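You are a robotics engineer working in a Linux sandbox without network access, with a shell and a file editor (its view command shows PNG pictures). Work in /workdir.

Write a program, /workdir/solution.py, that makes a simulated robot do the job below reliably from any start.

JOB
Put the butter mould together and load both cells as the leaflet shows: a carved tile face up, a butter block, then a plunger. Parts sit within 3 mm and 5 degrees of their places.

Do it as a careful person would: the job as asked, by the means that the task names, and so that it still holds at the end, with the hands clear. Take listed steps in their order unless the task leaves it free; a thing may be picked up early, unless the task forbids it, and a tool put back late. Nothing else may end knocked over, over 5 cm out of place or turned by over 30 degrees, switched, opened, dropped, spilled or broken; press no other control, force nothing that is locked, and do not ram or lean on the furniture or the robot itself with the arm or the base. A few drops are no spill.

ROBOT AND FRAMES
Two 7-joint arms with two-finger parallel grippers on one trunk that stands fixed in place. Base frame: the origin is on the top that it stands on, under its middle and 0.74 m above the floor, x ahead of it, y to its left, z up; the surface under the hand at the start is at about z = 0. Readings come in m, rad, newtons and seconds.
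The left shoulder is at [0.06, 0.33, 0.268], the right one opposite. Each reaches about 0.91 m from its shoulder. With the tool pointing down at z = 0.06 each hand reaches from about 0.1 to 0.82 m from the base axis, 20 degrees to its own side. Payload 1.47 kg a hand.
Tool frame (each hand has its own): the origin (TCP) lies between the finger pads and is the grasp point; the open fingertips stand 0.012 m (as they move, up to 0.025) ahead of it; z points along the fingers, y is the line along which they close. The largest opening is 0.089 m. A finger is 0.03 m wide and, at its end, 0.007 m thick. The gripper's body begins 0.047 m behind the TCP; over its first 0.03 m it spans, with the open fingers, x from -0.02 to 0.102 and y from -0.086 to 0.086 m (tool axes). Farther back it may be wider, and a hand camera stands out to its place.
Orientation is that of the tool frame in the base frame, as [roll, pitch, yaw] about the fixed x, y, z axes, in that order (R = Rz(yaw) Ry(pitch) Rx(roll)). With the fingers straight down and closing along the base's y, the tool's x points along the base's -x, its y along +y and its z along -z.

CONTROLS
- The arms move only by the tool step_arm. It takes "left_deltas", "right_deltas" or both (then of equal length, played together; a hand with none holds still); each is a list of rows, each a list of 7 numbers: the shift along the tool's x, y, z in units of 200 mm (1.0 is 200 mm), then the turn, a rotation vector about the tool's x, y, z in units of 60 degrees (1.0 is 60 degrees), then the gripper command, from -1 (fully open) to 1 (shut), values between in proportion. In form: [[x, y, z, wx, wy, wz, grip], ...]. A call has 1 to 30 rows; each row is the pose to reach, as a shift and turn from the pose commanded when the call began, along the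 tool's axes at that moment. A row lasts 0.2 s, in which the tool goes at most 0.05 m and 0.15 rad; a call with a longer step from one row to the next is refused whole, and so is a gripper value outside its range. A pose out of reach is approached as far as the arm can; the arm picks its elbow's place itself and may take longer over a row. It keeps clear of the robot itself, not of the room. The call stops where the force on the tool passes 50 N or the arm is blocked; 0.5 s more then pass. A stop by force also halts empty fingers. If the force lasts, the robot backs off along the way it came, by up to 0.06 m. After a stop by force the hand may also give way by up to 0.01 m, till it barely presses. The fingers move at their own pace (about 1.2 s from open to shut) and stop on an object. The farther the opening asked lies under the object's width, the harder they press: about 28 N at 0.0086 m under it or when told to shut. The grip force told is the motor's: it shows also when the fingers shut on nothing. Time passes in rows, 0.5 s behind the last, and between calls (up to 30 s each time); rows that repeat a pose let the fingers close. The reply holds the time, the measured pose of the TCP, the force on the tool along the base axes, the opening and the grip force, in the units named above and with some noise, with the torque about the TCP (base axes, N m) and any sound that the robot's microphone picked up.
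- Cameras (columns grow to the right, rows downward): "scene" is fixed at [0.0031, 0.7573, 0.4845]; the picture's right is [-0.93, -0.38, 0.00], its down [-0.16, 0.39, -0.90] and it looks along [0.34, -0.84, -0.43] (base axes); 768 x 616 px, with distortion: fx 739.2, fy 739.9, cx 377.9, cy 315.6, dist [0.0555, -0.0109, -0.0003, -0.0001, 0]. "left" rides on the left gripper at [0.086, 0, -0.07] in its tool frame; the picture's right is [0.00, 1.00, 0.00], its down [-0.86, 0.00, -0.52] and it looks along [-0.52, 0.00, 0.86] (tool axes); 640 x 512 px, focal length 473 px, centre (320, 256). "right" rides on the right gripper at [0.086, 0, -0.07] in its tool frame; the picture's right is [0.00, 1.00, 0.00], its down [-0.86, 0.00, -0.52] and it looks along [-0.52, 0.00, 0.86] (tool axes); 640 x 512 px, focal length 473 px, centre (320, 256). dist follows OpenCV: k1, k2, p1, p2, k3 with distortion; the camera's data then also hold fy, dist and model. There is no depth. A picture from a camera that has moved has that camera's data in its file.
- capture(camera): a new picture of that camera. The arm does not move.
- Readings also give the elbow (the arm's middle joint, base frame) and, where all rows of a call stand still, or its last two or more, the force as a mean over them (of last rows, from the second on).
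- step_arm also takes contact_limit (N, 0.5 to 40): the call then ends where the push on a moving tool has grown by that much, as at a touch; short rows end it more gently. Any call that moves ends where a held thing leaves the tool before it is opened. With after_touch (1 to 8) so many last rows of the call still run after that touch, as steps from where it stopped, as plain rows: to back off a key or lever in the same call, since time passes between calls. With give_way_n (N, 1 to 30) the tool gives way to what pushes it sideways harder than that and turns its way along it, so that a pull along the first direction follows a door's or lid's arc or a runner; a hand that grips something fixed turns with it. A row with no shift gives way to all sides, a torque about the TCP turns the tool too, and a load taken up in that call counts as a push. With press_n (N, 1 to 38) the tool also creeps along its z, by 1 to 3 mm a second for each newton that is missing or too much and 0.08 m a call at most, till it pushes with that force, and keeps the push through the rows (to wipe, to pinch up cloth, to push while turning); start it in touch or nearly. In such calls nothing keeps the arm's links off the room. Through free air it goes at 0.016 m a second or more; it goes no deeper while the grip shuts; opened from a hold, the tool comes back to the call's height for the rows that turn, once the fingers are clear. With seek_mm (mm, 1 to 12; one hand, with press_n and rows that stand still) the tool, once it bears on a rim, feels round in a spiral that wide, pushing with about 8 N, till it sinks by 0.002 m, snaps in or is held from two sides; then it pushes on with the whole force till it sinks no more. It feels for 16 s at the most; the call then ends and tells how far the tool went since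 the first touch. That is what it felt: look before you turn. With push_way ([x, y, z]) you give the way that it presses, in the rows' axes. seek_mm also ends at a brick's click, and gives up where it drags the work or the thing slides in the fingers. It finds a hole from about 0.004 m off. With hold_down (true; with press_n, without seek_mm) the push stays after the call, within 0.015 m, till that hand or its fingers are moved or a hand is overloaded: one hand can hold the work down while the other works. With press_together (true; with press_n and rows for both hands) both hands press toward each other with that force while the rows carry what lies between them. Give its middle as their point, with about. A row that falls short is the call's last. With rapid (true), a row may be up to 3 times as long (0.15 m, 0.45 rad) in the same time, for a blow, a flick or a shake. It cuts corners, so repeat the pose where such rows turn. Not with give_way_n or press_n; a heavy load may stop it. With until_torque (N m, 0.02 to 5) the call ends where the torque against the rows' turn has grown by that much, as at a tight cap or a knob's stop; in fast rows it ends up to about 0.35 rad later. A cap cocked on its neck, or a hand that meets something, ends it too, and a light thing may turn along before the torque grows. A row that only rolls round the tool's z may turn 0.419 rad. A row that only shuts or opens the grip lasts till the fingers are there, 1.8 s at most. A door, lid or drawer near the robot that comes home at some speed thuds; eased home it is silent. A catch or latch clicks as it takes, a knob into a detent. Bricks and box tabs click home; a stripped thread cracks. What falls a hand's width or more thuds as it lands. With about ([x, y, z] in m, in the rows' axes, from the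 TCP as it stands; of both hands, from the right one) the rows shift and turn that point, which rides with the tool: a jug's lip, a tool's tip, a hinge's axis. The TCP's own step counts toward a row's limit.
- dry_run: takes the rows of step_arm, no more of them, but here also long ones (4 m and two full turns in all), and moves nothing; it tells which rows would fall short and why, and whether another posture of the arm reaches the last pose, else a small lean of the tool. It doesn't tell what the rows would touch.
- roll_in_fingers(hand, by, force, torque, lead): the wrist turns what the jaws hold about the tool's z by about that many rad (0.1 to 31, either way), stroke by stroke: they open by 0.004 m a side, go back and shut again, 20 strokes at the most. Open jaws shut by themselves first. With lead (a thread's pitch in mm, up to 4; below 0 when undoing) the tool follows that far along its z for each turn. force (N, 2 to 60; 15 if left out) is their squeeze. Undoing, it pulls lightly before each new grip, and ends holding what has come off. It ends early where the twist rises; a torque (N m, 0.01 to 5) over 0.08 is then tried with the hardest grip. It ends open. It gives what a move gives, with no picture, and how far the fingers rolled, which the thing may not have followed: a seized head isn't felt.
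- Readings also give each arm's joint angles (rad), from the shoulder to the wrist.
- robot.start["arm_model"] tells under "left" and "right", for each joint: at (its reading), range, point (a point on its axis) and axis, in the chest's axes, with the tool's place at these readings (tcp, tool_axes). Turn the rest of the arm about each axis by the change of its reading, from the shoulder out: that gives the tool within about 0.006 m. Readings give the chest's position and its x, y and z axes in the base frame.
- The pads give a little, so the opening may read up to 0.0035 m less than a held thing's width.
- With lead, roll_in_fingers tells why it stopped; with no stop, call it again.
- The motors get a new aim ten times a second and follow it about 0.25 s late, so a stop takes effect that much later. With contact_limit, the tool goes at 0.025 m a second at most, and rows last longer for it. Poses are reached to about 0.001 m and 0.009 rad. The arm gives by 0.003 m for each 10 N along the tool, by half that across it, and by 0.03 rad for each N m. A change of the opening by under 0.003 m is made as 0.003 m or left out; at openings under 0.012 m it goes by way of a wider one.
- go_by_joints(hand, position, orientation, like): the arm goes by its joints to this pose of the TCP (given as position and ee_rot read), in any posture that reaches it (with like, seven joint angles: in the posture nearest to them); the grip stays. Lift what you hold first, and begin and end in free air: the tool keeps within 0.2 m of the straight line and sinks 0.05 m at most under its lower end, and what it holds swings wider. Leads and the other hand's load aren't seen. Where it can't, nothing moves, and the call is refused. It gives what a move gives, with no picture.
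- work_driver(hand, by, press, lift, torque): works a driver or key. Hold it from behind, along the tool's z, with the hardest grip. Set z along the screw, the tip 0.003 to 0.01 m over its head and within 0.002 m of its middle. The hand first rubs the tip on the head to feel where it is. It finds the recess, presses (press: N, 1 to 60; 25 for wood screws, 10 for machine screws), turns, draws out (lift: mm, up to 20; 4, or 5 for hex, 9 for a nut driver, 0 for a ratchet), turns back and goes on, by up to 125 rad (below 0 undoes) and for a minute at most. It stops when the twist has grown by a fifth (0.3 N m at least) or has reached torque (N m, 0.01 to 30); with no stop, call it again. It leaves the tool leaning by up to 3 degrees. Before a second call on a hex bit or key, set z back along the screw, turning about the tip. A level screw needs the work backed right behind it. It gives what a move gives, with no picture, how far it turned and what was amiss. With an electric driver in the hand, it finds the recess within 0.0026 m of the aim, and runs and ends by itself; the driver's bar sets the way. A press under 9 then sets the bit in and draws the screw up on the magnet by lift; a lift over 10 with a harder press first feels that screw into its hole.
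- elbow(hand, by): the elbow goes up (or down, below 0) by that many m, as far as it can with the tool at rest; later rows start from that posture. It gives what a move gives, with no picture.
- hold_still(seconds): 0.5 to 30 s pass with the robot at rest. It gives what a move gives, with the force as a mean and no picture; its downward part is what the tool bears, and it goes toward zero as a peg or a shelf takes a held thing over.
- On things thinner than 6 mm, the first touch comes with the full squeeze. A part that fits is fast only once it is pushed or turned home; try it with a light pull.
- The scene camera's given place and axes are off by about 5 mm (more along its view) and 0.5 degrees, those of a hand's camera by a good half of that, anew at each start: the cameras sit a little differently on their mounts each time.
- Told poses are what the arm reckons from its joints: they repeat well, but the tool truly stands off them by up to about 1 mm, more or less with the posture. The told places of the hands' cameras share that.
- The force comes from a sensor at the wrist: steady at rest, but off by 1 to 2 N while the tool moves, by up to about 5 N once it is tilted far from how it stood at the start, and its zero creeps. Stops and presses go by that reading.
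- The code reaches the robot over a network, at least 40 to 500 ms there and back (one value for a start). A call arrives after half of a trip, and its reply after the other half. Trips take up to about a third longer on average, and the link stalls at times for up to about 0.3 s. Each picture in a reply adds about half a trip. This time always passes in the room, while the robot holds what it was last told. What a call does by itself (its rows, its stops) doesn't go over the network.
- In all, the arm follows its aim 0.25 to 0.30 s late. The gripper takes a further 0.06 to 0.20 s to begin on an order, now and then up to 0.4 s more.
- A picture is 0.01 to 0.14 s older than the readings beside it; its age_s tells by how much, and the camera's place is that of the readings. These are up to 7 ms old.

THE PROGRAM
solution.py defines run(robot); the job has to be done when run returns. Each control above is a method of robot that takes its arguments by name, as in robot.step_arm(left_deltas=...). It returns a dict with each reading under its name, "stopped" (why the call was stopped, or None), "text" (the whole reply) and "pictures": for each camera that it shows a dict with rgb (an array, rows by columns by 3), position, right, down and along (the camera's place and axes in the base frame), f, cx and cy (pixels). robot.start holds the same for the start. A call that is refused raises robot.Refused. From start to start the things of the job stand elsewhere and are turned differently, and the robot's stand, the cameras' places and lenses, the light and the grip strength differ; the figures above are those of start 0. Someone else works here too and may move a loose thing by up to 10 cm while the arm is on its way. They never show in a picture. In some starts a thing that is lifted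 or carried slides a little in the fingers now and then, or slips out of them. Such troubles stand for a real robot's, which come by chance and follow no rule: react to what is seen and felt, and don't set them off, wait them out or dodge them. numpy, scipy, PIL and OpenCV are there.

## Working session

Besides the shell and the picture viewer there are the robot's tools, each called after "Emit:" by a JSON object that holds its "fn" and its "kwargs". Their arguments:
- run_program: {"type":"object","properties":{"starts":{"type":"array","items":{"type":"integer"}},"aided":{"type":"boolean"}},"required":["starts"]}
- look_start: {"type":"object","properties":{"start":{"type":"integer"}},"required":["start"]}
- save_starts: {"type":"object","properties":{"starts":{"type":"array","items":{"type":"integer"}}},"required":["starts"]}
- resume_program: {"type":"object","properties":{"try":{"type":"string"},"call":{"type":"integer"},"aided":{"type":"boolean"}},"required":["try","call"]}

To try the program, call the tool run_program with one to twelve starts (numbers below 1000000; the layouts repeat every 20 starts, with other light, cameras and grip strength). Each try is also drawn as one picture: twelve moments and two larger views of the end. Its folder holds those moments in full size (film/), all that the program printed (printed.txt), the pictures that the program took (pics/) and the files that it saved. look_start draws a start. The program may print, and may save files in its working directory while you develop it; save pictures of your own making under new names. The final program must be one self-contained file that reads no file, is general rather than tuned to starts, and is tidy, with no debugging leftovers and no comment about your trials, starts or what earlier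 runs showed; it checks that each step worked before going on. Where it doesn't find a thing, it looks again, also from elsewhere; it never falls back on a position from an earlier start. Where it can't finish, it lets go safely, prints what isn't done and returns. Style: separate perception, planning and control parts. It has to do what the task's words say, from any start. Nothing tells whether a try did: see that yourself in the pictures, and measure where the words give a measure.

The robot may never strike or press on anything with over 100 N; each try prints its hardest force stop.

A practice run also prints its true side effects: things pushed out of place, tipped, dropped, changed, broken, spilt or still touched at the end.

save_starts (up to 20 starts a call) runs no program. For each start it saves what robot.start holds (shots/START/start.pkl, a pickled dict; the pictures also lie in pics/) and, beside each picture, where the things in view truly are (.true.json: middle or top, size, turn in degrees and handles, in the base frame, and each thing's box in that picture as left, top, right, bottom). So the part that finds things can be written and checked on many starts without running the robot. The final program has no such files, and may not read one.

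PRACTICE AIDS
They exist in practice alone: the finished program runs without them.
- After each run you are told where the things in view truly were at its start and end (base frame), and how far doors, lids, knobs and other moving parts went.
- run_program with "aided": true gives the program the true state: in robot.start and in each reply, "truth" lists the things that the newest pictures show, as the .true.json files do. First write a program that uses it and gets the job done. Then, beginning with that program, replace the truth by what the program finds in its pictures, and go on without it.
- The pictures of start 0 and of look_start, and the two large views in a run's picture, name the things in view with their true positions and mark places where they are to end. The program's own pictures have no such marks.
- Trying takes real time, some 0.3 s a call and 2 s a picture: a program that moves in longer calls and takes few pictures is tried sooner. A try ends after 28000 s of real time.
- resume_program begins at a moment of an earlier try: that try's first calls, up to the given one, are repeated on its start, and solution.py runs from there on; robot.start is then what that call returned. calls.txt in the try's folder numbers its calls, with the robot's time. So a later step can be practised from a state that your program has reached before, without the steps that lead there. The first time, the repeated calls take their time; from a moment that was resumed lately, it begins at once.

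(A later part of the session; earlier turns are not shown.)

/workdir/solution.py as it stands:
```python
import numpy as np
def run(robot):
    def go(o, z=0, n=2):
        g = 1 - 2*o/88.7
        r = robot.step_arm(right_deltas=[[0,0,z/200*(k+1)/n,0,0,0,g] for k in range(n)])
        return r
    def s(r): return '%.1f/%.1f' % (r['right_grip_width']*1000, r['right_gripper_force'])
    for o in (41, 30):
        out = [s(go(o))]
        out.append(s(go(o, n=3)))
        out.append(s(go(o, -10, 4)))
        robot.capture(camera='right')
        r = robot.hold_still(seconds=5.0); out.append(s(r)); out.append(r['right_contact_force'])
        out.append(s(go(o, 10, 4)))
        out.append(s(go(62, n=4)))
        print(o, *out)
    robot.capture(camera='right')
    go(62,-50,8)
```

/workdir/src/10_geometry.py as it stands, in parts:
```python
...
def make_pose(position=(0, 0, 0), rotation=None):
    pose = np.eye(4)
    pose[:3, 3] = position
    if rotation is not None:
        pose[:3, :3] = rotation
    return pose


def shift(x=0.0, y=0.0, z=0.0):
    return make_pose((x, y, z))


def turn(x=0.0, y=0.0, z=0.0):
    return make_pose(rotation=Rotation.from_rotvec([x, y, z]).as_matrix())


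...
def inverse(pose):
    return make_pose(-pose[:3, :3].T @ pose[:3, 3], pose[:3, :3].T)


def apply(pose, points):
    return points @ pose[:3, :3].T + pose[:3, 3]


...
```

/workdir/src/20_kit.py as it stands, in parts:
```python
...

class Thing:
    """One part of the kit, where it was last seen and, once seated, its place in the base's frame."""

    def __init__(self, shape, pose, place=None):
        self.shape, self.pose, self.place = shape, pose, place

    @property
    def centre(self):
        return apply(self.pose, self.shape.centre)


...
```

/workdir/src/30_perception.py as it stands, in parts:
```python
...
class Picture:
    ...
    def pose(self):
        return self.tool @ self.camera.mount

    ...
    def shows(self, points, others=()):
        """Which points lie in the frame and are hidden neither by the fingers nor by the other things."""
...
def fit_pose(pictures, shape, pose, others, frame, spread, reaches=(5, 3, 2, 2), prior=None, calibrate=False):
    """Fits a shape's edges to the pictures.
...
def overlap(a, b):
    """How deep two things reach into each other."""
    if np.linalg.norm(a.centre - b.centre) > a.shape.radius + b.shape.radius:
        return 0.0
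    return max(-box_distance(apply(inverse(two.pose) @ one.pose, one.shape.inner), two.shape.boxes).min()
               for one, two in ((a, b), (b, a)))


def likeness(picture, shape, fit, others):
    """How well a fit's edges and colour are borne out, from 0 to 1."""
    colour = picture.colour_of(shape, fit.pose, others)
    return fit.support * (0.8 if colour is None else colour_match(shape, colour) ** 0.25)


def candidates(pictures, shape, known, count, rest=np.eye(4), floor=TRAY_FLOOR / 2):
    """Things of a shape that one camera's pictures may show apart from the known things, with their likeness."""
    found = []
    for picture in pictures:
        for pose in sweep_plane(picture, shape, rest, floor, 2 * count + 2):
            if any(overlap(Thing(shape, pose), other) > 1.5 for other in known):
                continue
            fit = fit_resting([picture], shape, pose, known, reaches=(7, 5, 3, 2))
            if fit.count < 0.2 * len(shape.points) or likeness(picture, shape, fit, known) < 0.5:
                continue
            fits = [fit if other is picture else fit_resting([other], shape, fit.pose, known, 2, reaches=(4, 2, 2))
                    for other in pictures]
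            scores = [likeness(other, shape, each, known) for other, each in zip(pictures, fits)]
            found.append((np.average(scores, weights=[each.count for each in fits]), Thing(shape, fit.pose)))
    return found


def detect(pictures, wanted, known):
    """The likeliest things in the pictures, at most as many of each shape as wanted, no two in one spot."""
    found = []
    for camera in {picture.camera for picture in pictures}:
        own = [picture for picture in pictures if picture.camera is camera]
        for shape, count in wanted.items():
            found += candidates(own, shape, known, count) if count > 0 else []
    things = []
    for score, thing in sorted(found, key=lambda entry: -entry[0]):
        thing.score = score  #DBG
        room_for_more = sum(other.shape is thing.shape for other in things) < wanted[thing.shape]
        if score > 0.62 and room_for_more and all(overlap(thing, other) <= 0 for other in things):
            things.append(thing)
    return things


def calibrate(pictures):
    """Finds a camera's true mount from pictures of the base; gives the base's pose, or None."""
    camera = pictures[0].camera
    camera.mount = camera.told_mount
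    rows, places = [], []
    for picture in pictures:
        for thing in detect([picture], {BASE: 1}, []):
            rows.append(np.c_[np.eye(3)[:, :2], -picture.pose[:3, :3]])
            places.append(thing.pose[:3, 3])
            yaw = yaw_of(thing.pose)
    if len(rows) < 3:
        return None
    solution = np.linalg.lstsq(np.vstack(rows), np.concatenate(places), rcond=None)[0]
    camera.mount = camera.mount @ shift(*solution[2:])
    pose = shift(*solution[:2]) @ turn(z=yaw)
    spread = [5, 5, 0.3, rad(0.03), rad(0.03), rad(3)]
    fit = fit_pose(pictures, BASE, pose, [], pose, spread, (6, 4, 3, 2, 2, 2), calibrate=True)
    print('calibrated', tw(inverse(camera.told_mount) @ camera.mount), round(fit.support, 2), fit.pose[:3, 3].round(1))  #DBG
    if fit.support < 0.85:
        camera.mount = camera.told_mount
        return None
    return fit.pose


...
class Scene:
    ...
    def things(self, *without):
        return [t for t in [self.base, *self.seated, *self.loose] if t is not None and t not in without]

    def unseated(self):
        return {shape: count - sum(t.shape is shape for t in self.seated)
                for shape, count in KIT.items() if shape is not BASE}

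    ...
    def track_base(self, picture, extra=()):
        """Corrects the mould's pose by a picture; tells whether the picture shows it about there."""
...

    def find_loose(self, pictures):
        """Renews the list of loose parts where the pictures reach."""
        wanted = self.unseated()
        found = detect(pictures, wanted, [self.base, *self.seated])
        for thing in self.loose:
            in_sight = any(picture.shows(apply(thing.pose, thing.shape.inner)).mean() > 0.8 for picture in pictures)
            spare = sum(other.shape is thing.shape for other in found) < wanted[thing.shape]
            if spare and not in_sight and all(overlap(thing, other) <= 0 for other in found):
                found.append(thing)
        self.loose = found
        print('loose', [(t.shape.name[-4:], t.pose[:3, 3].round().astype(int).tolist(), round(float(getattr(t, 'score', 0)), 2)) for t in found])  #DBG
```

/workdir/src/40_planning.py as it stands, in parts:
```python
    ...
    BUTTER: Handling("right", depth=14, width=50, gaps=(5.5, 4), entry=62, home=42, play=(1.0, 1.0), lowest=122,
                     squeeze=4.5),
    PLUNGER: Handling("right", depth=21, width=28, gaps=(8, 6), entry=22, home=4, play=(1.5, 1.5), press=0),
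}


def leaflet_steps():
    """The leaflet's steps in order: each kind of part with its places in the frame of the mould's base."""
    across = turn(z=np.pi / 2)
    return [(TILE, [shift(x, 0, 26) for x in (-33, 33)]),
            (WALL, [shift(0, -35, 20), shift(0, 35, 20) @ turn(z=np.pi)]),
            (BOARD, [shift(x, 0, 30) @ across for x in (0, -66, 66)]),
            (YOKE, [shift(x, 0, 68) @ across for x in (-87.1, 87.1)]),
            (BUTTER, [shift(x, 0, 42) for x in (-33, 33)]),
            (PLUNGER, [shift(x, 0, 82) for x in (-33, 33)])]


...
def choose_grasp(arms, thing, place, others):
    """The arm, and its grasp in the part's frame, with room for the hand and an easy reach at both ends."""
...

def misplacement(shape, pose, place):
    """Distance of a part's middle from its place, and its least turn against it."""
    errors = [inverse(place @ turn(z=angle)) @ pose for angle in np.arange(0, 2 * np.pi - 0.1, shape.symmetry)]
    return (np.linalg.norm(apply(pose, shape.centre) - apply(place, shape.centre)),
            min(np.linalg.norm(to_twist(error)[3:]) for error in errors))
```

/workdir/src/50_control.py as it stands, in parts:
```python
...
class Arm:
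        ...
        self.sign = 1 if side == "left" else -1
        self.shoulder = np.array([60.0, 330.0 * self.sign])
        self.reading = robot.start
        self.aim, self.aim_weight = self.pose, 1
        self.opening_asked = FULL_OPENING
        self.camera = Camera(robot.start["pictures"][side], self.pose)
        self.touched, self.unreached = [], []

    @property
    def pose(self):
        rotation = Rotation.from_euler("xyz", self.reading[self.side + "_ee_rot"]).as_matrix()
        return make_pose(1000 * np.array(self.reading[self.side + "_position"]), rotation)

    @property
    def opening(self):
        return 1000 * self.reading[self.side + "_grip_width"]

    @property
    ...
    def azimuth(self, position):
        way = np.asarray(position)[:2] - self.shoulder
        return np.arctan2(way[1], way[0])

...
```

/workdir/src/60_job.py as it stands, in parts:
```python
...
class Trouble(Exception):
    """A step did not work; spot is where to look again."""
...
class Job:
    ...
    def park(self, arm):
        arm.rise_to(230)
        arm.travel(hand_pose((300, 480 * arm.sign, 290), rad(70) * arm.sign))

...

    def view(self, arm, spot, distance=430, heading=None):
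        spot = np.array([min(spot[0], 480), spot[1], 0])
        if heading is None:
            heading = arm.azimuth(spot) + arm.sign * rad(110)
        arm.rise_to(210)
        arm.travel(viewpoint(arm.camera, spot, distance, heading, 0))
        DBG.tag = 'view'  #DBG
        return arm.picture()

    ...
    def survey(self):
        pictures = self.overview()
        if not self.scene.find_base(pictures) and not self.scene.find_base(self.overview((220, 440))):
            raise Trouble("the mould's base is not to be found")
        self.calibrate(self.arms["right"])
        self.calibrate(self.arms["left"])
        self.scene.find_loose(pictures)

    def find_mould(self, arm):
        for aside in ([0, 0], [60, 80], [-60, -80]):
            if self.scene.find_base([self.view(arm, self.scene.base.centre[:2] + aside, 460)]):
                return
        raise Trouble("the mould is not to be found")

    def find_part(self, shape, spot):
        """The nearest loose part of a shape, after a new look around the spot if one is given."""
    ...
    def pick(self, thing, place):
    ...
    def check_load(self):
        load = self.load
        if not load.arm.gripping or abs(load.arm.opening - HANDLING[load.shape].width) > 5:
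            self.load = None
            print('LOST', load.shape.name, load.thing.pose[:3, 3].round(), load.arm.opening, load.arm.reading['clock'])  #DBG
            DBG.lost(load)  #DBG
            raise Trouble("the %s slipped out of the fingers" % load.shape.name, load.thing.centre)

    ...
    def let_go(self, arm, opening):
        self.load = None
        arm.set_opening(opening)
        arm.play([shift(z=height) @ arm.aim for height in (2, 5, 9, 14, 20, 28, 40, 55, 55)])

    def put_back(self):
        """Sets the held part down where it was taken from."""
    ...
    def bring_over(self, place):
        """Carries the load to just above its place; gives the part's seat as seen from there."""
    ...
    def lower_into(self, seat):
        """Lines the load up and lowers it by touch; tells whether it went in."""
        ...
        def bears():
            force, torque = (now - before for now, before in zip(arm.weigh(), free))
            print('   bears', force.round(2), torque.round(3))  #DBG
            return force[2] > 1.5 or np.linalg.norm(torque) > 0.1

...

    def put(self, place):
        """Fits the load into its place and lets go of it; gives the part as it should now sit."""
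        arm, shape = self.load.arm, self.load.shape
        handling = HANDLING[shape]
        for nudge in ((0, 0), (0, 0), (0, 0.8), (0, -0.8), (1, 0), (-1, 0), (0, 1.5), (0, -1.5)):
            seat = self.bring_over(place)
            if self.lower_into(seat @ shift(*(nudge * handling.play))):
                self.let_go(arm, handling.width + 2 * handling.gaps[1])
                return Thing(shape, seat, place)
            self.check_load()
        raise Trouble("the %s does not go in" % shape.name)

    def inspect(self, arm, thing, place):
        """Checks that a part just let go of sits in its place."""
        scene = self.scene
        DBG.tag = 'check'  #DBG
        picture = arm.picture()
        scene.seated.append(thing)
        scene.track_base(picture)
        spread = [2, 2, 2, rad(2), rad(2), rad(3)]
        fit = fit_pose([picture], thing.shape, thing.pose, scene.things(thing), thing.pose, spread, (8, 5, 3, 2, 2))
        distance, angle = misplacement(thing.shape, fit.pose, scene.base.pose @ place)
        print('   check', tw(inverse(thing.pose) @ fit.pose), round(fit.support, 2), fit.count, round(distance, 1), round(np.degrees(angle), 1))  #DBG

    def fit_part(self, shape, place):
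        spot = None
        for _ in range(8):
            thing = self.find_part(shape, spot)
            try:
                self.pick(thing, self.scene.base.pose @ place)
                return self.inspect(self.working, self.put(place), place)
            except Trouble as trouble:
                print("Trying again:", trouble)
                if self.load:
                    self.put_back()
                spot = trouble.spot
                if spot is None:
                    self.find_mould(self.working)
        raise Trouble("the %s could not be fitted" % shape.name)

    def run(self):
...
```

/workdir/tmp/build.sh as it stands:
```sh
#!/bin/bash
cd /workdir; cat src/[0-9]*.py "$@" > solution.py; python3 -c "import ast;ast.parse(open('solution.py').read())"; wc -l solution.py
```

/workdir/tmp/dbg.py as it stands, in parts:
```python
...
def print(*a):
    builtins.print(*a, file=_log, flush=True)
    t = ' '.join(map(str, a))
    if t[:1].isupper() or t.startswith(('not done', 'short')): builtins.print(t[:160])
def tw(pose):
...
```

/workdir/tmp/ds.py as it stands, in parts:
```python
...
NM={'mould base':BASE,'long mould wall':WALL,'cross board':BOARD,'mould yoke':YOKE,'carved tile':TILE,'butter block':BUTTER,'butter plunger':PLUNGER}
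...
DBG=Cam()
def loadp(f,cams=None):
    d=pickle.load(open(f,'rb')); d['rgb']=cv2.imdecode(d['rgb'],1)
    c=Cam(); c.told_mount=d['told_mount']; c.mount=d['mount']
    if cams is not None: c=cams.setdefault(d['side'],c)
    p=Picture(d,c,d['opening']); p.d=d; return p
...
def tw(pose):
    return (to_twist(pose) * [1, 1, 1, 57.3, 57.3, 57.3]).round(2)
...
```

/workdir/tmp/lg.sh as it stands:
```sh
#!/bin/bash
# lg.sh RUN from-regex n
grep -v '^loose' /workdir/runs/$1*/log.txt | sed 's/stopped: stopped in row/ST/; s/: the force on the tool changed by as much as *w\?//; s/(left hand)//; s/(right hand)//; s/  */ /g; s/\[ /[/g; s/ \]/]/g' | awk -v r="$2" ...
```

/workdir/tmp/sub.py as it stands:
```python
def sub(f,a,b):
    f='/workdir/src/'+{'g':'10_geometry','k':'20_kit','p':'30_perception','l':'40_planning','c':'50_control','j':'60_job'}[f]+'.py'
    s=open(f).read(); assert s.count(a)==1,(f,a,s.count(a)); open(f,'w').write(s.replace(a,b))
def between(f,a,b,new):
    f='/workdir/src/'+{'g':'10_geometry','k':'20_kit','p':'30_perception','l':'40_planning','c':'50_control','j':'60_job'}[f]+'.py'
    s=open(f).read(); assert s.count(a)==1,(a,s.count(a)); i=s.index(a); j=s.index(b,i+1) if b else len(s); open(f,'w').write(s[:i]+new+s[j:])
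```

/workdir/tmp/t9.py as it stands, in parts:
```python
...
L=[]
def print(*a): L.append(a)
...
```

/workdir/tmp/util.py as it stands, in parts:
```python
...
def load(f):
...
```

View /workdir/tmp/m1.png

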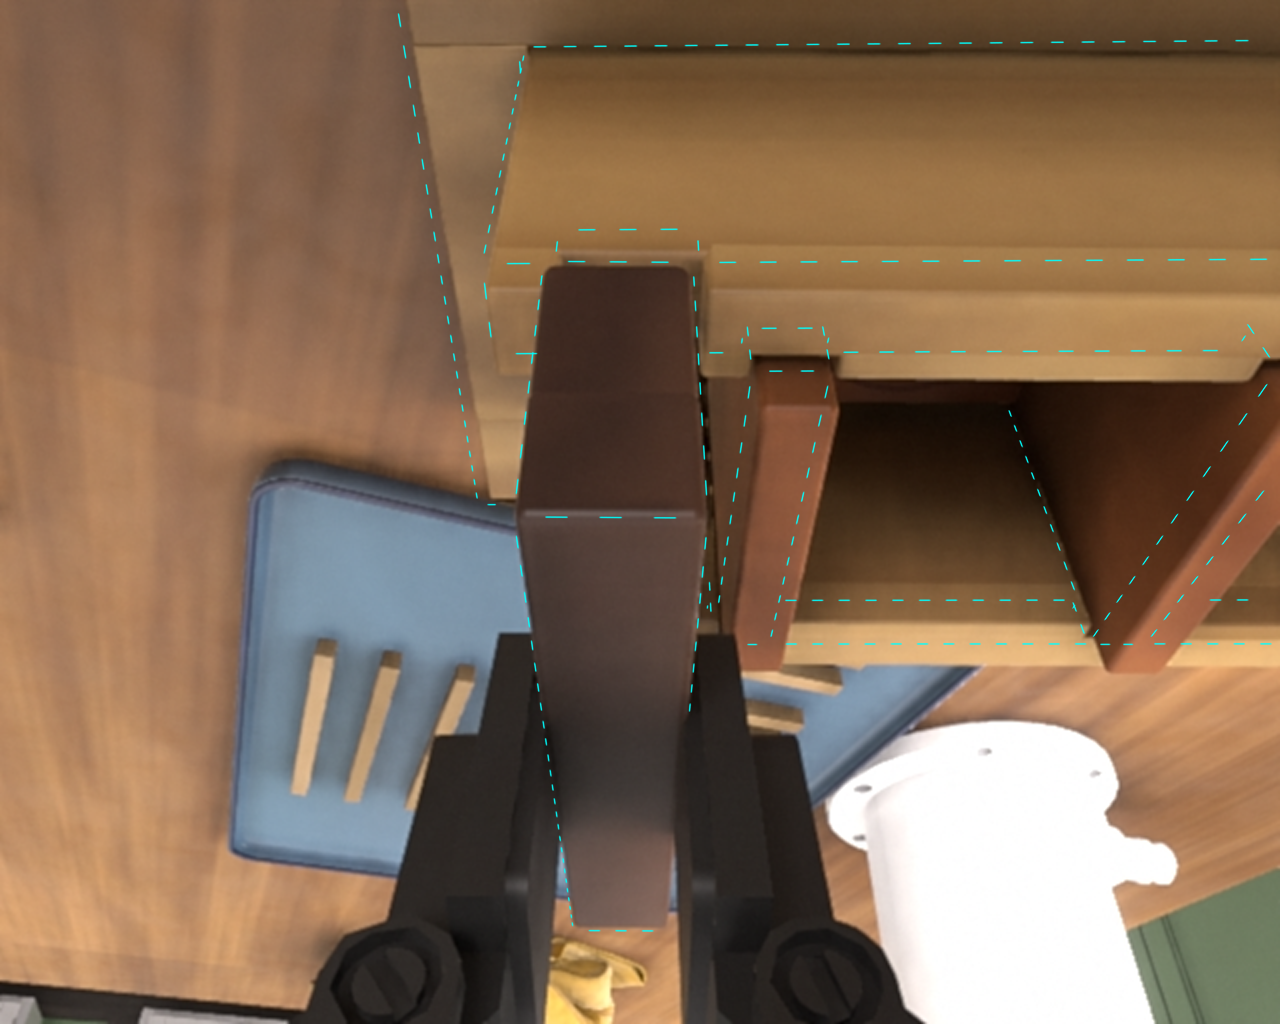

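```bash
cd /workdir; python3 - <<'E'
import sys; sys.path.insert(0,'/workdir/tmp')
from ds import *
for n in (40,60,70,74,78,80):
    p=loadp(f'runs/014_start11/p{n:03d}.pkl'); print(n, np.linalg.det(p.d['things'][0][1][:3,:3]))
from sub import *
sub('g','return make_pose(-pose[:3, :3].T @ pose[:3, 3], pose[:3, :3].T)','return np.linalg.inv(pose)')
E
python3 tmp/t9.py 014_start11 | cut -c1-150 | tail -16
```

```text
40 0.9999999999907465
60 0.9999993935792446
70 0.9998447682887871
74 0.9993792177214865
78 0.9901135943206526
80 0.961036967710066
066 view [0.88 0.88 0.88 0.87 0.59 0.46 0.36] [ 0.98 -0.01  0.46 -0.01  0.01 -0.08] 1.4
069 over yoke [ 0.21 -0.67  0.63 -0.19] 0.86 170 [ 0.05  0.06 -0.01] 0.76 62 [-0.93 -0.14  0.11] 0.96 50 0.1
070 over yoke [ 0.43 -0.33  0.43 -0.25] 0.72 169 [ 0.4   0.08 -0.01] 0.89 59 [-0.77 -0.13  0.14] 0.98 49 0.1
071 check   [ 0.87 -0.08  0.36 -0.09] 0.71 255 [0.05 0.03 0.03] 0.76 72 [-0.12 -0.11  0.04] 0.84 113 0.1
074 over yoke [ 0.69 -0.29 -0.02  0.14] 0.77 221 [ 0.08 -0.02  0.06] 0.96 63 [-0.15 -0.21  0.17] 0.84 57 0.1
075 over yoke [ 0.82 -0.55 -0.12  0.09] 0.77 206 [ 0.08 -0.02  0.08] 0.96 62 [-0.18 -0.16  0.13] 0.84 54 0.1
076 over yoke [ 0.81 -0.5  -0.05 -0.01] 0.76 213 [-0.   -0.04  0.1 ] 0.96 63 [-0.22 -0.1   0.09] 0.89 55 0.1
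077 over yoke [ 0.53  0.53 -0.2  -0.17] 0.76 203 [-0.04 -0.13  0.19] 0.83 61 [ 0.   -0.04  0.  ] 0.97 36 0.1
078 over yoke [ 1.    0.05 -0.   -0.06] 0.74 213 [-0.04 -0.03  0.06] 0.97 62 [ 0.07 -0.01 -0.  ] 0.89 55 0.1
079 over yoke [ 0.74  0.07  0.19 -0.36] 0.75 207 [ 0.17 -0.06  0.08] 0.93 58 [ 0.25 -0.09  0.06] 0.89 61 0.1
080 over yoke [ 0.1  -2.56  0.28  0.32] 0.51 201 [ 0.34 -0.24  0.28] 0.89 55 [-0.07  0.27 -0.32] 0.64 58 0.1
081 over yoke [-0.06 -1.88  0.53  0.67] 0.81 173 [ 0.07  0.03 -0.07] 0.89 58 [ 0.78 -0.09  0.16] 0.97 34 0.1
082 over yoke [-0.05 -0.7   0.29  0.24] 0.8 94 [ 0.01 -0.11  0.01] 0.9 39 [-0.44 -0.03  0.01] 0.7 27 0.1
083 view [0.83 0.82 0.81 0.81 0.52 0.37 0.32] [-0.13  0.56  0.28  0.01 -0.01  0.05] 1.5
084 view [0.84 0.84 0.84 0.6  0.5  0.44 0.42] [ 0.46  0.37  1.52 -0.02 -0.01 -0.05] 1.4
085 view [0.74 0.74 0.74 0.49 0.46 0.45 0.44] [-0.53  0.35  1.34 -0.   -0.   -0.1 ] 1.4
```

```bash
cd /workdir; for r in runs/01[234]_start*; do awk '/^(carved|long|cross|yoke|butter|plunger)/{n=$1} /^   check/{print n, $0}' $r/log.txt; done | sed 's/  */ /g; s/\[ /[/; s/ check//' | sort | cut -c1-90
```

```text
carved [-0.17 -0.39 0.35 0.03 0.41 -0.1 ] 0.94 60 0.5 0.4
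carved [-0.17 0. 0.41 0.13 0.5 0.23] 1.0 54 0.4 0.6
carved [-0.22 -0.24 0.19 -0.36 0.08 0.13] 1.0 54 0.3 0.4
carved [-0.22 -0.72 0.31 -0.02 0.68 0.18] 0.96 54 0.8 0.7
carved [-0.33 -0.26 0.4 -0.51 0.15 -0.04] 1.0 54 0.5 0.5
carved [-0.45 -0.25 0.83 0.08 0.64 -0.15] 0.93 54 0.9 0.7
carved [-0.62 0.2 0.59 -0.21 0.35 -0.19] 1.0 54 0.9 0.4
carved [0.05 -0.52 0.07 -0.31 0.61 -0.32] 0.88 60 0.5 0.8
carved [0.14 -0.6 0.65 -0.57 0.74 -0.07] 0.95 54 0.9 0.9
cross [-0.04 0.26 0.96 0.11 -0.1 0.08] 0.96 38 1.9 0.4
cross [-0.24 0.04 1.29 -0.13 0.04 0.15] 0.95 38 1.9 0.2
cross [-0.24 0.14 0.4 0. -0.18 0.18] 0.97 38 1.3 0.2
cross [-0.36 0.32 0.55 -0.23 -0.21 -0.02] 0.97 38 1.7 0.5
cross [-0.46 0.4 0.96 -0.38 -0.62 0.23] 0.95 38 1.9 0.7
cross [-0.8 0.14 0.27 -0.22 -0.66 0.07] 0.95 38 1.9 0.7
cross [0.16 -0.07 0.91 -0.03 0.26 -0.02] 0.97 38 1.1 0.8
cross [0.29 -0.09 0.98 0.05 0.44 0.07] 0.87 38 1.3 1.1
cross [0.29 0.86 0.86 -0.19 0.04 0.11] 0.97 39 1.3 0.9
cross [0.36 -0.11 0.86 0.21 0.14 0.58] 1.0 38 0.9 1.3
cross [0.43 0.07 1.23 -0.02 -0.11 0.21] 0.93 40 1.3 0.6
cross [1.03 0.23 0.82 -0.22 0.47 0.13] 0.92 38 1.8 1.0
long [-0.03 -0.25 -0.03 0.01 0.08 0.09] 0.99 138 0.3 0.1
long [-0.09 -0.1 -0.21 0. -0. -0.1 ] 0.98 122 0.3 0.1
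long [-0.33 0.02 -0.16 0.25 0.02 -0.13] 0.99 118 0.4 0.3
long [-0.53 0.05 -0.29 -0.02 -0.01 -0.25] 0.99 127 0.6 0.3
long [-1.27 -0.01 0.08 0.17 -0.08 -0.06] 1.0 120 1.3 0.2
long [0.18 0.24 -0.18 0.09 0.1 0.13] 0.99 125 0.4 0.2
long [0.78 -0.22 -0.07 0.18 -0.03 -0.07] 0.96 127 0.8 0.2
long [0.89 -0.21 0.23 0.18 0.02 0.12] 0.99 122 1.0 0.2
yoke [-0.1 0.07 -0.46 -0.61 0.27 0.11] 0.88 74 0.7 0.7
yoke [-0.58 -1.32 0.01 -0.45 0.16 0.43] 0.88 68 1.6 0.5
yoke [-0.58 -1.47 -0.94 0.54 0.9 -0.46] 0.96 70 2.3 1.1
yoke [-0.63 -1.02 -0.47 0.15 -0.38 0.12] 0.92 77 1.0 0.4
yoke [-0.79 1.33 -0.51 -0.5 0.66 0.3 ] 0.96 70 2.6 0.9
yoke [0.91 -1.24 -0.04 -0.58 -0.47 0.05] 0.8 82 0.7 1.0
```

```bash
cd /workdir; cat > tmp/edit3.py <<'E'
import sys; sys.path.insert(0,'/workdir/tmp')
from sub import *
between('p','    def find_loose(self','XXXXXX' and None,'''    def find_loose(self, pictures):
        """Renews the list of loose parts where the pictures reach."""
        wanted = self.unseated()
        found = detect(pictures, wanted, [self.base, *self.seated])
        unseen = [thing for thing in self.loose
                  if not any(picture.shows(apply(thing.pose, thing.shape.inner)).mean() > 0.8 for picture in pictures)
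                  and all(overlap(thing, other) <= 0 for other in found)]
        self.loose = likeliest(found + unseen, wanted)
        print('loose', [(t.shape.name[-4:], t.pose[:3, 3].round().astype(int).tolist(), round(float(t.score), 2)) for t in self.loose])  #DBG

    def fit_seated(self, picture, thing):
        """Fits a part at its place in the mould; gives None where the picture does not show it well."""
        spread = [2, 2, 2, rad(2), rad(2), rad(3)]
        fit = fit_pose([picture], thing.shape, thing.pose, self.things(thing), thing.pose, spread, (10, 7, 5, 3, 2))
        distance, angle = misplacement(thing.shape, fit.pose, self.base.pose @ thing.place)  #DBG
        print('   check', tw(inverse(thing.pose) @ fit.pose), round(fit.support, 2), fit.count, round(distance, 1), round(np.degrees(angle), 1))  #DBG
        return fit.pose if fit.support > 0.65 and fit.count > 12 else None
''')
between('p','    things = []\n    for score, thing in sorted','def calibrate(','''    return likeliest(found, wanted)


''')
sub('p','''def detect(pictures, wanted, known):
    """The likeliest things in the pictures, at most as many of each shape as wanted, no two in one spot."""
''','''def likeliest(things, wanted):
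    """The best borne out of the things, at most as many of each shape as wanted, no two in one spot."""
    chosen = []
    for thing in sorted(things, key=lambda thing: -thing.score):
        room_for_more = sum(other.shape is thing.shape for other in chosen) < wanted[thing.shape]
        if thing.score > 0.68 and room_for_more and all(overlap(thing, other) <= 0 for other in chosen):
            chosen.append(thing)
    return chosen


def detect(pictures, wanted, known):
''')
sub('p','''found.append((np.average(scores, weights=[each.count for each in fits]), Thing(shape, fit.pose)))''','''found.append(Thing(shape, fit.pose, score=np.average(scores, weights=[each.count for each in fits])))''')
sub('p','''apart from the known things, with their likeness."""''','''apart from the known things."""''')
between('k','class Thing:','    @property\n    def centre','''class Thing:
    """One part of the kit: where it was last seen, how surely, and once seated its place in the base's frame."""

    def __init__(self, shape, pose, place=None, score=0.8):
        self.shape, self.pose, self.place, self.score = shape, pose, place, score

''')
sub('l','''def misplacement(shape''','''def is_placed(shape, pose, place):
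    distance, angle = misplacement(shape, pose, place)
    return distance < 3.0 and angle < rad(5)


def misplacement(shape''')
between('j','    def put(self, place):',None,'''    def put(self, place):
        """Fits the load into its place and lets go of it; gives the part as it should now sit."""
        arm, shape = self.load.arm, self.load.shape
        handling = HANDLING[shape]
        for nudge in NUDGES:
            seat = self.bring_over(place)
            if self.lower_into(seat @ shift(*(nudge * handling.play))):
                self.let_go(arm, handling.width + 2 * handling.gaps[1])
                return Thing(shape, seat, place)
            self.check_load()
        raise Trouble("the %s does not go in" % shape.name)

    def inspect(self, arm, thing):
        """Checks a part just let go of, from where the hand is and, in doubt, from both sides."""
        scene, astray = self.scene, []
        DBG.tag = 'check'  #DBG
        for wrist in (None, 60, 200):
            picture = arm.picture() if wrist is None else self.view(arm, thing.centre, 340, wrist)
            scene.track_base(picture, [thing])
            pose = scene.fit_seated(picture, thing)
            if pose is not None and is_placed(thing.shape, pose, scene.base.pose @ thing.place):
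                break
            astray += [] if pose is None else [pose]
        else:
            if len(astray) > 1 and thing.shape is not BUTTER:
                scene.loose.append(Thing(thing.shape, astray[0]))
                raise Trouble("the %s does not sit in its place" % thing.shape.name)
        scene.seated.append(thing)

    def fit_part(self, shape, place):
        spot = None
        for _ in range(8):
            thing = self.find_part(shape, spot)
            try:
                self.pick(thing, self.scene.base.pose @ place)
                return self.inspect(self.working, self.put(place))
            except Trouble as trouble:
                print("Trying again:", trouble)
                if self.load:
                    self.put_back()
                spot = trouble.spot
                if spot is None:
                    self.find_mould(self.working)
        raise Trouble("the %s could not be fitted" % shape.name)

    def check_all(self):
        picture = self.view(self.working, self.scene.base.centre, 360)
        self.scene.track_base(picture)
        for thing in self.scene.seated:
            pose = self.scene.fit_seated(picture, thing)
            if pose is not None and not is_placed(thing.shape, pose, self.scene.base.pose @ thing.place):
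                print("A %s may be out of its place." % thing.shape.name)

    def assemble(self):
        self.survey()
        for shape, places in leaflet_steps():
            for place in places:
                self.fit_part(shape, place)
        self.check_all()

    def withdraw(self):
        if self.load:
            self.put_back()
        if self.working:
            self.park(self.working)


def run(robot):
    job = Job(robot)
    try:
        job.assemble()
        print("The mould is put together and both cells are loaded.")
    except Trouble as trouble:
        missing = ["%d x %s" % (count, shape.name) for shape, count in job.scene.unseated().items() if count]
        print("Not done: %s. Not fitted: %s." % (trouble, ", ".join(missing)))
    job.withdraw()
''')
sub('j','''    def view(self, arm, spot, distance=430, heading=None):
        spot = np.array([min(spot[0], 480), spot[1], 0])
        if heading is None:
            heading = arm.azimuth(spot) + arm.sign * rad(110)
''','''    def view(self, arm, spot, distance=430, wrist=110, heading=None):
        spot = np.array([min(spot[0], 480), spot[1], 0])
        if heading is None:
            heading = arm.azimuth(spot) + arm.sign * rad(wrist)
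''')
sub('l','''def leaflet_steps''','''NUDGES = [(0, 0), (0, 0), (1, 0), (0, 0.9), (-1, 0), (0, -0.9), (0, 0), (1.8, 0), (0, 1.6), (-1.8, 0), (0, -1.6)]


def leaflet_steps''')
sub('l','''press=0),
}


NUDGES''','''press=0),
}
NUDGES''')
E
python3 tmp/edit3.py; tmp/build.sh tmp/dbg.py; cat > tmp/t11.py <<'E'
import sys,json; sys.path.insert(0,'/workdir/tmp')
from ds import *
src=open('/workdir/src/50_control.py').read(); exec(src)
class A(Arm):
    def __init__(s,side):
        s.side=side; s.sign=1 if side=='left' else -1; s.shoulder=np.array([60.,330.*s.sign]); s.touched=[]; s.unreached=[]
arms=[A('left'),A('right')]
for k in range(20):
    T={}
    for f in glob.glob(f'/workdir/shots/{k}/pics/*.true.json'):
        for t in json.load(open(f))['things']:
            if t['name'] in NM:
                assert t['tilt']==0,(k,t)
                s=NM[t['name']]; T[t['name'],tuple(t['centre'])]=Thing(s,shift(t['centre'][0]*1000,t['centre'][1]*1000,t['foot_top_z'][0]*1000)@turn(z=rad(t['yaw']+(90 if s in(BOARD,YOKE) else 0))))
    T=list(T.values()); base=[t for t in T if t.shape is BASE]
    if not base: print(k,'no base'); continue
    base=base[0]; out=[]
    for shape,places in leaflet_steps():
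        for place in places:
            c=[t for t in T if t.shape is shape]
            if not c: out.append('-'); continue
            t=min(c,key=lambda t:np.linalg.norm(t.centre-base.centre)); T.remove(t)
            arm,g=choose_grasp(arms,t,base.pose@place,T)
            lean=round(np.degrees(np.arcsin(g[2,0])))
            out.append(('%s%s%d/%.0f'%(shape.name[-4:-2],'!' if arm.side!=HANDLING[shape].side else ' ',lean,DBG.cost)) if lean or DBG.cost>2 else '.')
    print(k,base.centre[:2],' '.join(out))
E
python3 tmp/t11.py
```

```text
1325 solution.py
0 [ 394. -105.] . . . . . . . yo 12/1 yo -12/2 . lo -6/1 . .
1 [328.  44.] . ti -6/1 . . . oa -12/1 oa -12/1 yo -12/1 yo -12/1 . lo -24/2 . ng -12/1
2 [368. -63.] . . . . . . . . . . . . .
3 [330. -80.] . ti -6/1 . . . . . . . . . . .
4 [356. -52.] . ti -12/2 . . . . oa -6/1 yo -12/1 yo -12/1 . lo -12/1 . .
5 [265.  98.] . . . . oa -18/2 oa -18/2 oa -18/2 yo -12/1 yo -6/1 lo -12/1 . ng -12/1 .
6 [323.  37.] . . . . oa -6/1 oa -6/1 oa -6/1 . . lo -6/1 . . .
7 [266. -41.] . ti -18/2 . . . oa 6/1 oa -12/2 yo -18/2 yo -18/2 . lo -18/2 ng -6/1 .
8 [377.  34.] . . . . . . . . . . lo -6/1 . ng -6/1
9 [322.  31.] . ti -6/1 . . oa -12/2 oa -12/2 oa -18/2 yo -18/2 yo -12/1 . - . -
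10 [289.  68.] . . . . oa -6/1 oa -6/1 oa -6/1 . . lo -6/1 . ng -12/1 .
11 [224.  73.] . . wa 6/1 . oa -18/2 oa -24/2 oa -24/2 yo -18/1 yo -12/1 lo -24/2 . ng -24/2 .
12 [360. -79.] . ti -12/1 . . . . oa -12/2 yo -12/2 yo -18/2 . lo -12/1 . .
13 [363. -74.] . ti -6/1 . . . . . yo -6/1 yo -6/1 . . . -
14 [359. -68.] . ti -6/1 . . . . . . . . lo -18/2 . .
15 [406. -79.] . ti 18/8 . . . . . . . . . . .
16 [ 311. -145.] . . . . . . . . . . lo -12/1 . .
17 [353. -64.] . . . . . . . . yo -6/1 . lo -18/2 . .
18 [347. -72.] . ti -6/1 . . . . . . . . . . .
19 [ 402. -120.] . . . . . . . . yo -6/1 . . . .
```

```bash
cd /workdir; cat > tmp/resume.py <<'E'

import glob
def run(robot):
    robot.start['pictures'] = {s: robot.capture(camera=s)['pictures'][s] for s in ('left', 'right')}
    job = Job(robot)
    files = sorted(glob.glob('/workdir/runs/%s/p*.pkl' % RESUME[0]))[:RESUME[1]]
    for f in files:
        d = pickle.load(open(f, 'rb')); job.arms[d['side']].camera.mount = d['mount']
    SH = {s.name: s for s in KIT}; s = job.scene
    places = [(sh, pl) for sh, pls in leaflet_steps() for pl in pls]; done = []
    for n, pose, seated in d['things']:
        t = Thing(SH[n], make_pose(pose[:3, 3], Rotation.from_matrix(pose[:3, :3]).as_matrix()))
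        if n == 'base': s.base = t
        elif seated:
            k = min((k for k, (sh, pl) in enumerate(places) if sh is t.shape), key=lambda k: np.linalg.norm((s.base.pose @ places[k][1])[:3, 3] - pose[:3, 3]))
            t.place = places[k][1]; done.append(k); s.seated.append(t)
        else: s.loose.append(t)
    job.working = job.arms[d['side']]
    job.working.opening_asked = job.working.opening
    try:
        for k, (sh, pl) in enumerate(places):
            if k not in done: job.fit_part(sh, pl)
        job.check_all()
    except Trouble as trouble:
        print('Not done', trouble)
    job.withdraw()
E
echo 'RESUME=("014_start7",74)' > tmp/r.py; tmp/build.sh tmp/dbg.py tmp/resume.py tmp/r.py
```

```text
1352 solution.py
```

Emit:
{"fn": "resume_program", "kwargs": {"try": "014_start7", "call": 431}}

```text
start 7: the program ran to its end; ended at 807 s after 105 calls; force stops 0; side effects: none; picture: runs/018_start7/film.png
truly, at the start (base frame, m): mould base middle [0.266, -0.041, 0.015], turned -163.0 degrees; long mould wall middle [0.368, 0.321, 0.042], turned -73.0 degrees; long mould wall middle [0.321, 0.307, 0.042], turned 107.0 degrees; cross board middle [0.233, 0.269, 0.041], turned -73.0 degrees; cross board middle [0.247, 0.221, 0.041], turned -73.0 degrees; cross board middle [0.262, 0.174, 0.041], turned -73.0 degrees; mould yoke middle [0.207, 0.382, 0.022], turned -73.0 degrees; mould yoke middle [0.223, 0.329, 0.022], turned -73.0 degrees; carved tile middle [0.343, -0.234, 0.012], turned -81.0 degrees; butter block middle [0.351, -0.329, 0.024], turned -88.0 degrees; butter plunger middle [0.36, -0.423, 0.03], turned -85.0 degrees; carved tile middle [0.232, -0.264, 0.012], turned -104.0 degrees; butter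 block middle [0.236, -0.361, 0.024], turned 26.0 degrees; butter plunger middle [0.25, -0.433, 0.03], turned -80.0 degrees; print tray middle [0.296, -0.334, 0.006], turned -85.0 degrees; mould leaflet middle [0.626, 0.055, 0.133], turned -94.0 degrees
truly, at the end (base frame, m): mould base middle [0.266, -0.041, 0.015], turned -163.0 degrees; long mould wall middle [0.255, -0.008, 0.058], turned -163.0 degrees; long mould wall middle [0.276, -0.075, 0.058], turned 17.0 degrees; cross board middle [0.329, -0.022, 0.067], turned -163.0 degrees; cross board middle [0.203, -0.061, 0.067], turned 17.0 degrees; cross board middle [0.266, -0.041, 0.067], turned 17.0 degrees; mould yoke middle [0.348, -0.017, 0.086], turned -163.0 degrees; mould yoke middle [0.182, -0.067, 0.086], turned -163.0 degrees; butter plunger middle [0.297, -0.031, 0.108], turned -73.0 degrees; butter plunger middle [0.233, -0.052, 0.108], turned 107.0 degrees; wall tray middle [0.287, 0.296, 0.006], turned -73.0 degrees; print tray middle [0.296, -0.334, 0.006], turned -85.0 degrees; yellow t-shirt middle [0.26, 0.602, 0.022], its own corners (two of the hem, then the upper outer ends) [[0.283, 0.551, 0.003], [0.254, 0.606, 0.002], [0.322, 0.634, 0.001], [0.145, 0.558, 0.002]], the middle of its top edge [0.225, 0.647, 0.002], 22% lying open
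```

View /workdir/runs/018_start7/film.png

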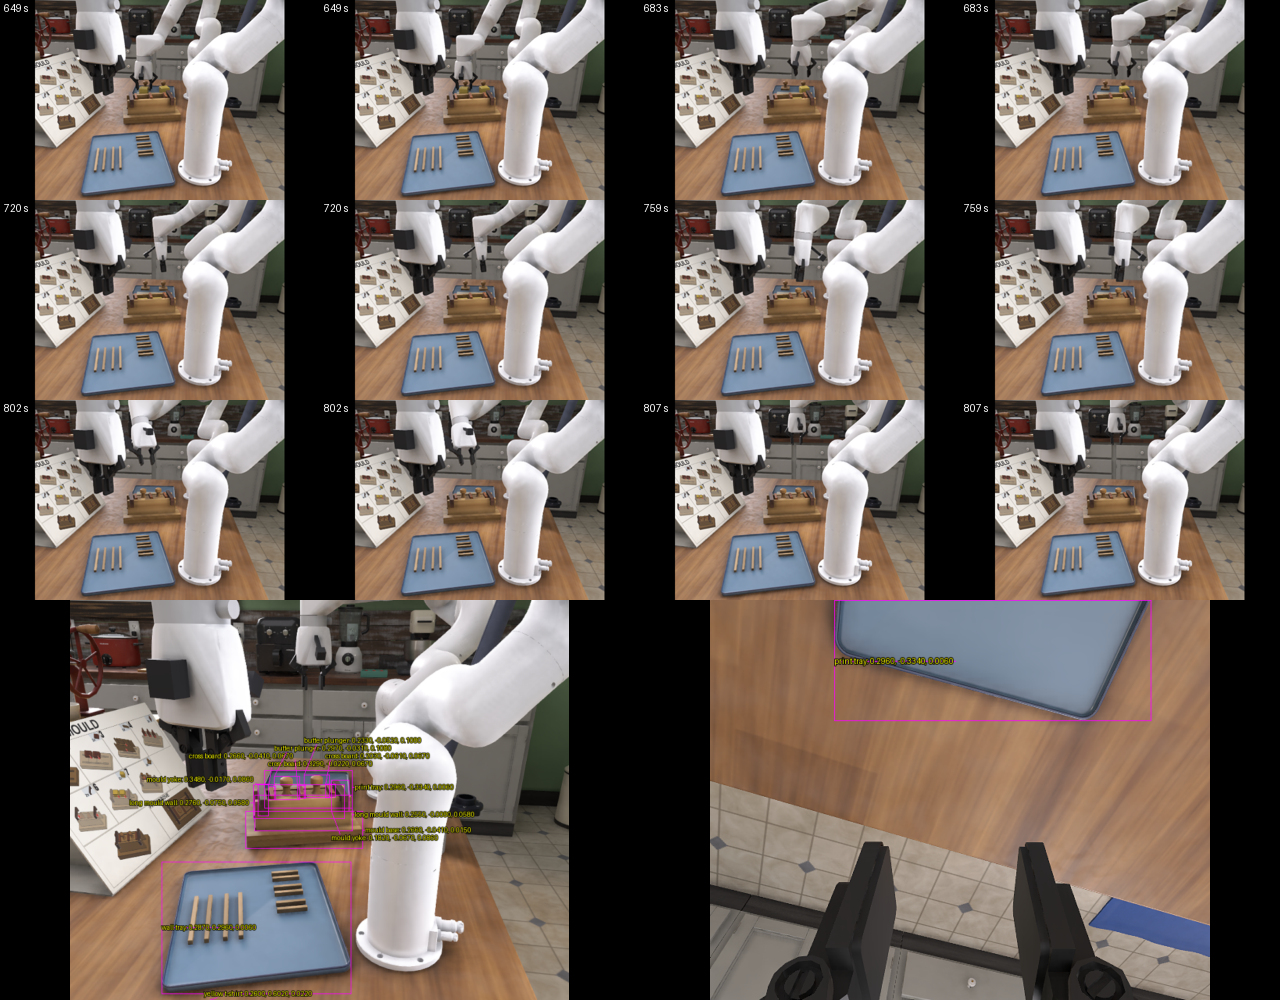

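```bash
cd /workdir; tmp/lg.sh 018_start7 "^butter" 90 130 | grep -v "held wide.*[0-9] $"
```

```text
butter block right at 648.7 picture 0 cost 0.7 lean 0 wrist 88 r 291
 hover [-0.59 0.18 0.54 -0. 0. 0.46] [1.0] 60
 down [0.09 -0.28 0.3 -0. 0. 0.11] [1.0] 60
 shut 47.5 5.9 [-0.2 0.1 1.2] [0.34 0.33 0.23 0.09 0.29 -0.09] [0.342, -0.23, -0.38, 2.873, -0.171, 0.49, -1.503]
 held tight [-0.11 0.84 -0.15 -0. 0. 0.05] 0.88 0.87 51 *
 base [-0.74 1.31 0.05 -0.01 -0. 0.26] 0.77 296
 settled 0 0.78
 bears [0. -0.4 -0.1] [0.07 0. 0.01]
 down to [-0.83 0.05 31.6 -0.17 -0.22 -0.31] [-0.5 -0.3 -0.4] [0.03, -0.08, 0.0]
 base [-0.26 -0.01 -0.17 -0. 0.01 0.12] 0.84 537
 check [-0.74 -1.37 -0.44 0.53 -0.61 0.19] 0.88 32 2.0 0.8
butter block right at 678.9 picture 4 cost 1.8 lean -18 wrist 145 r 179
 hover [-0.5 1.45 1.11 0. 0. 0.19] [0.95] 60
 down [-0.47 0.1 0.44 0. -0. -0.04] [0.98] 60
 shut 47.5 5.7 [-0.3 -0.3 1.6] [0.64 0.38 -0.66 0.03 -0.1 0.04] [-0.058, -0.426, 0.052, 2.993, -0.159, 0.862, -0.354]
 held tight [0. 0.11 -0.12 0. -0.02 -0.03] 0.72 0.7 49 *
 base [1.31 -0.16 -0.14 0.02 -0.01 -0.07] 0.61 188
 settled 2 0.58
 bears [0.3 -0.2 0.1] [0.01 0.04 0.]
 down to [0.07 0.3 29.72 -0.03 0.02 0.11] [-0.3 0. 0.3] [0.03, -0.11, 0.0]
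 base [0.48 -0.11 0.2 0. 0. -0.03] 0.82 405
 check [2.05 1.23 -1.13 -0.27 0.67 0.78] 1.0 25 2.7 1.1
plunger right at 716.0 picture 8 cost 0.9 lean -6 wrist 141 r 216
 hover [0.27 0.98 1.26 0. 0. -0.07] [1.0] 41
 down [0.32 0.07 0.07 0. 0. -0.08] [1.0] 34
 shut 28.1 27.9 [-0.3 0. 0.9] [0.05 -0.13 0.04 0.04 0.22 0.15] [-0.297, -0.508, -0.194, 3.039, -0.241, 0.7, -0.452]
 held tight [-0.21 0.04 -0.37 0.12 -0. -0.15] 0.95 0.94 40 *
 base [-1.37 0.49 0. -0.01 -0. 0.02] 0.86 238
 settled 0 0.59
 bears [0.6 0.4 0.2] [-0.07 0.09 -0.01]
 down to [-0.37 -0.14 17.95 -0.09 0.12 0.17] [0.2 0.2 0.4] [-0.05, 0.04, -0.01]
 held tight [-0.02 0.04 0.01 0.12 0.01 0.05] 0.92 0.91 40 *
 base [-0.28 0.01 0.1 -0. 0. 0.02] 0.85 251
 settled 0 0.25
 bears [0.4 0. 0.1] [0. 0.07 0.01]
 down to [-0.26 0.51 -0.26 0.03 0.11 0.1] [-0.1 -0.6 0.6] [0.07, 0.02, 0.01]
 base [-0.01 -0.32 0.03 -0. -0. 0.07] 0.81 366
 check [0.66 0.63 -1.15 0.23 0.03 0.24] 1.0 25 1.4 0.3
plunger right at 758.9 picture 13 cost 0.6 lean 0 wrist 157 r 313
 hover [0.37 0.37 0.25 0. 0. 0.5] [1.0] 41
 down [-0.06 0.12 0.66 0. 0. 0.09] [1.0] 25
 shut 27.5 22.5 [-0.7 0. 0.8] [-0.1 0.49 0.96 0.09 0. 0.39] [-0.108, -0.171, -0.209, 2.8, -0.068, 0.511, -0.349]
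 held tight [0.19 -0.02 0.26 0.07 0. -0.7] 0.88 0.87 39 *
 base [1.13 -0.27 -0.42 0.02 0. 0.03] 0.74 273
 settled 1 0.54
 bears [0. 0.2 -0.1] [-0.03 0. 0.01]
 down to [-0.05 0.44 -0.56 0.15 0.23 0.08] [-0.3 0.4 0.5] [-0.07, -0.04, 0.0]
 base [0.13 -0.11 -0.16 -0.01 -0. -0.15] 0.79 366
 check [0.28 0.43 -0.75 -0.15 -0.04 -0.27] 1.0 26 0.9 0.2
 base [-0.47 0.49 0.06 -0.01 0. 0.06] 0.85 525
 check [0.08 -1.08 -0.13 0.78 -0.05 0.] 0.0 0 1.2 0.8
 check [-0. 0. 0. 0. 0. -0.] 0.0 0 0.0 0.0
 check [0.54 -0.18 -0.24 -0.26 0.11 0.3] 0.97 79 0.4 0.2
 check [0.12 -1.78 -0.37 -0.97 0.1 -0.26] 0.88 108 0.9 1.2
 check [0.07 -0.05 1.77 0.07 0.06 -0.37] 0.97 34 1.8 0.1
 check [-0.01 -0.23 -0.43 -0.02 0.11 -0.49] 1.0 37 0.5 0.3
 check [-0.45 0.2 -0.03 -0.56 -0.22 -0.91] 1.0 25 0.5 0.6
 check [-0.5 -0.56 0.12 -0.73 -0.03 0.33] 1.0 89 0.7 0.7
 check [-0.37 0.15 0.09 0.74 -0.4 0.46] 1.0 64 0.5 0.9
 check [0. 0. -0. 0. -0. 0.] 0.0 0 0.3 0.1
 check [-0. 0. 0. -0. 0. -0.] 0.0 0 0.5 0.0
 check [2.17 0.61 -1.27 -0.17 -0.62 0.29] 1.0 40 2.3 0.7
 check [-0.11 0.46 -0.56 0.14 0.27 -0.65] 0.73 45 0.7 0.6
```

```bash
cd /workdir; python3 - <<'E'
import sys; sys.path.insert(0,'/workdir/tmp')
from sub import *
sub('j','np.linalg.norm(torque) > 0.1','np.linalg.norm(torque) > 0.25')
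sub('l','squeeze=4.5','squeeze=4.2')
E
sed -i "s/('not done', 'short')/('short',)/" tmp/dbg.py; tmp/build.sh tmp/dbg.py
```

```text
1325 solution.py
```

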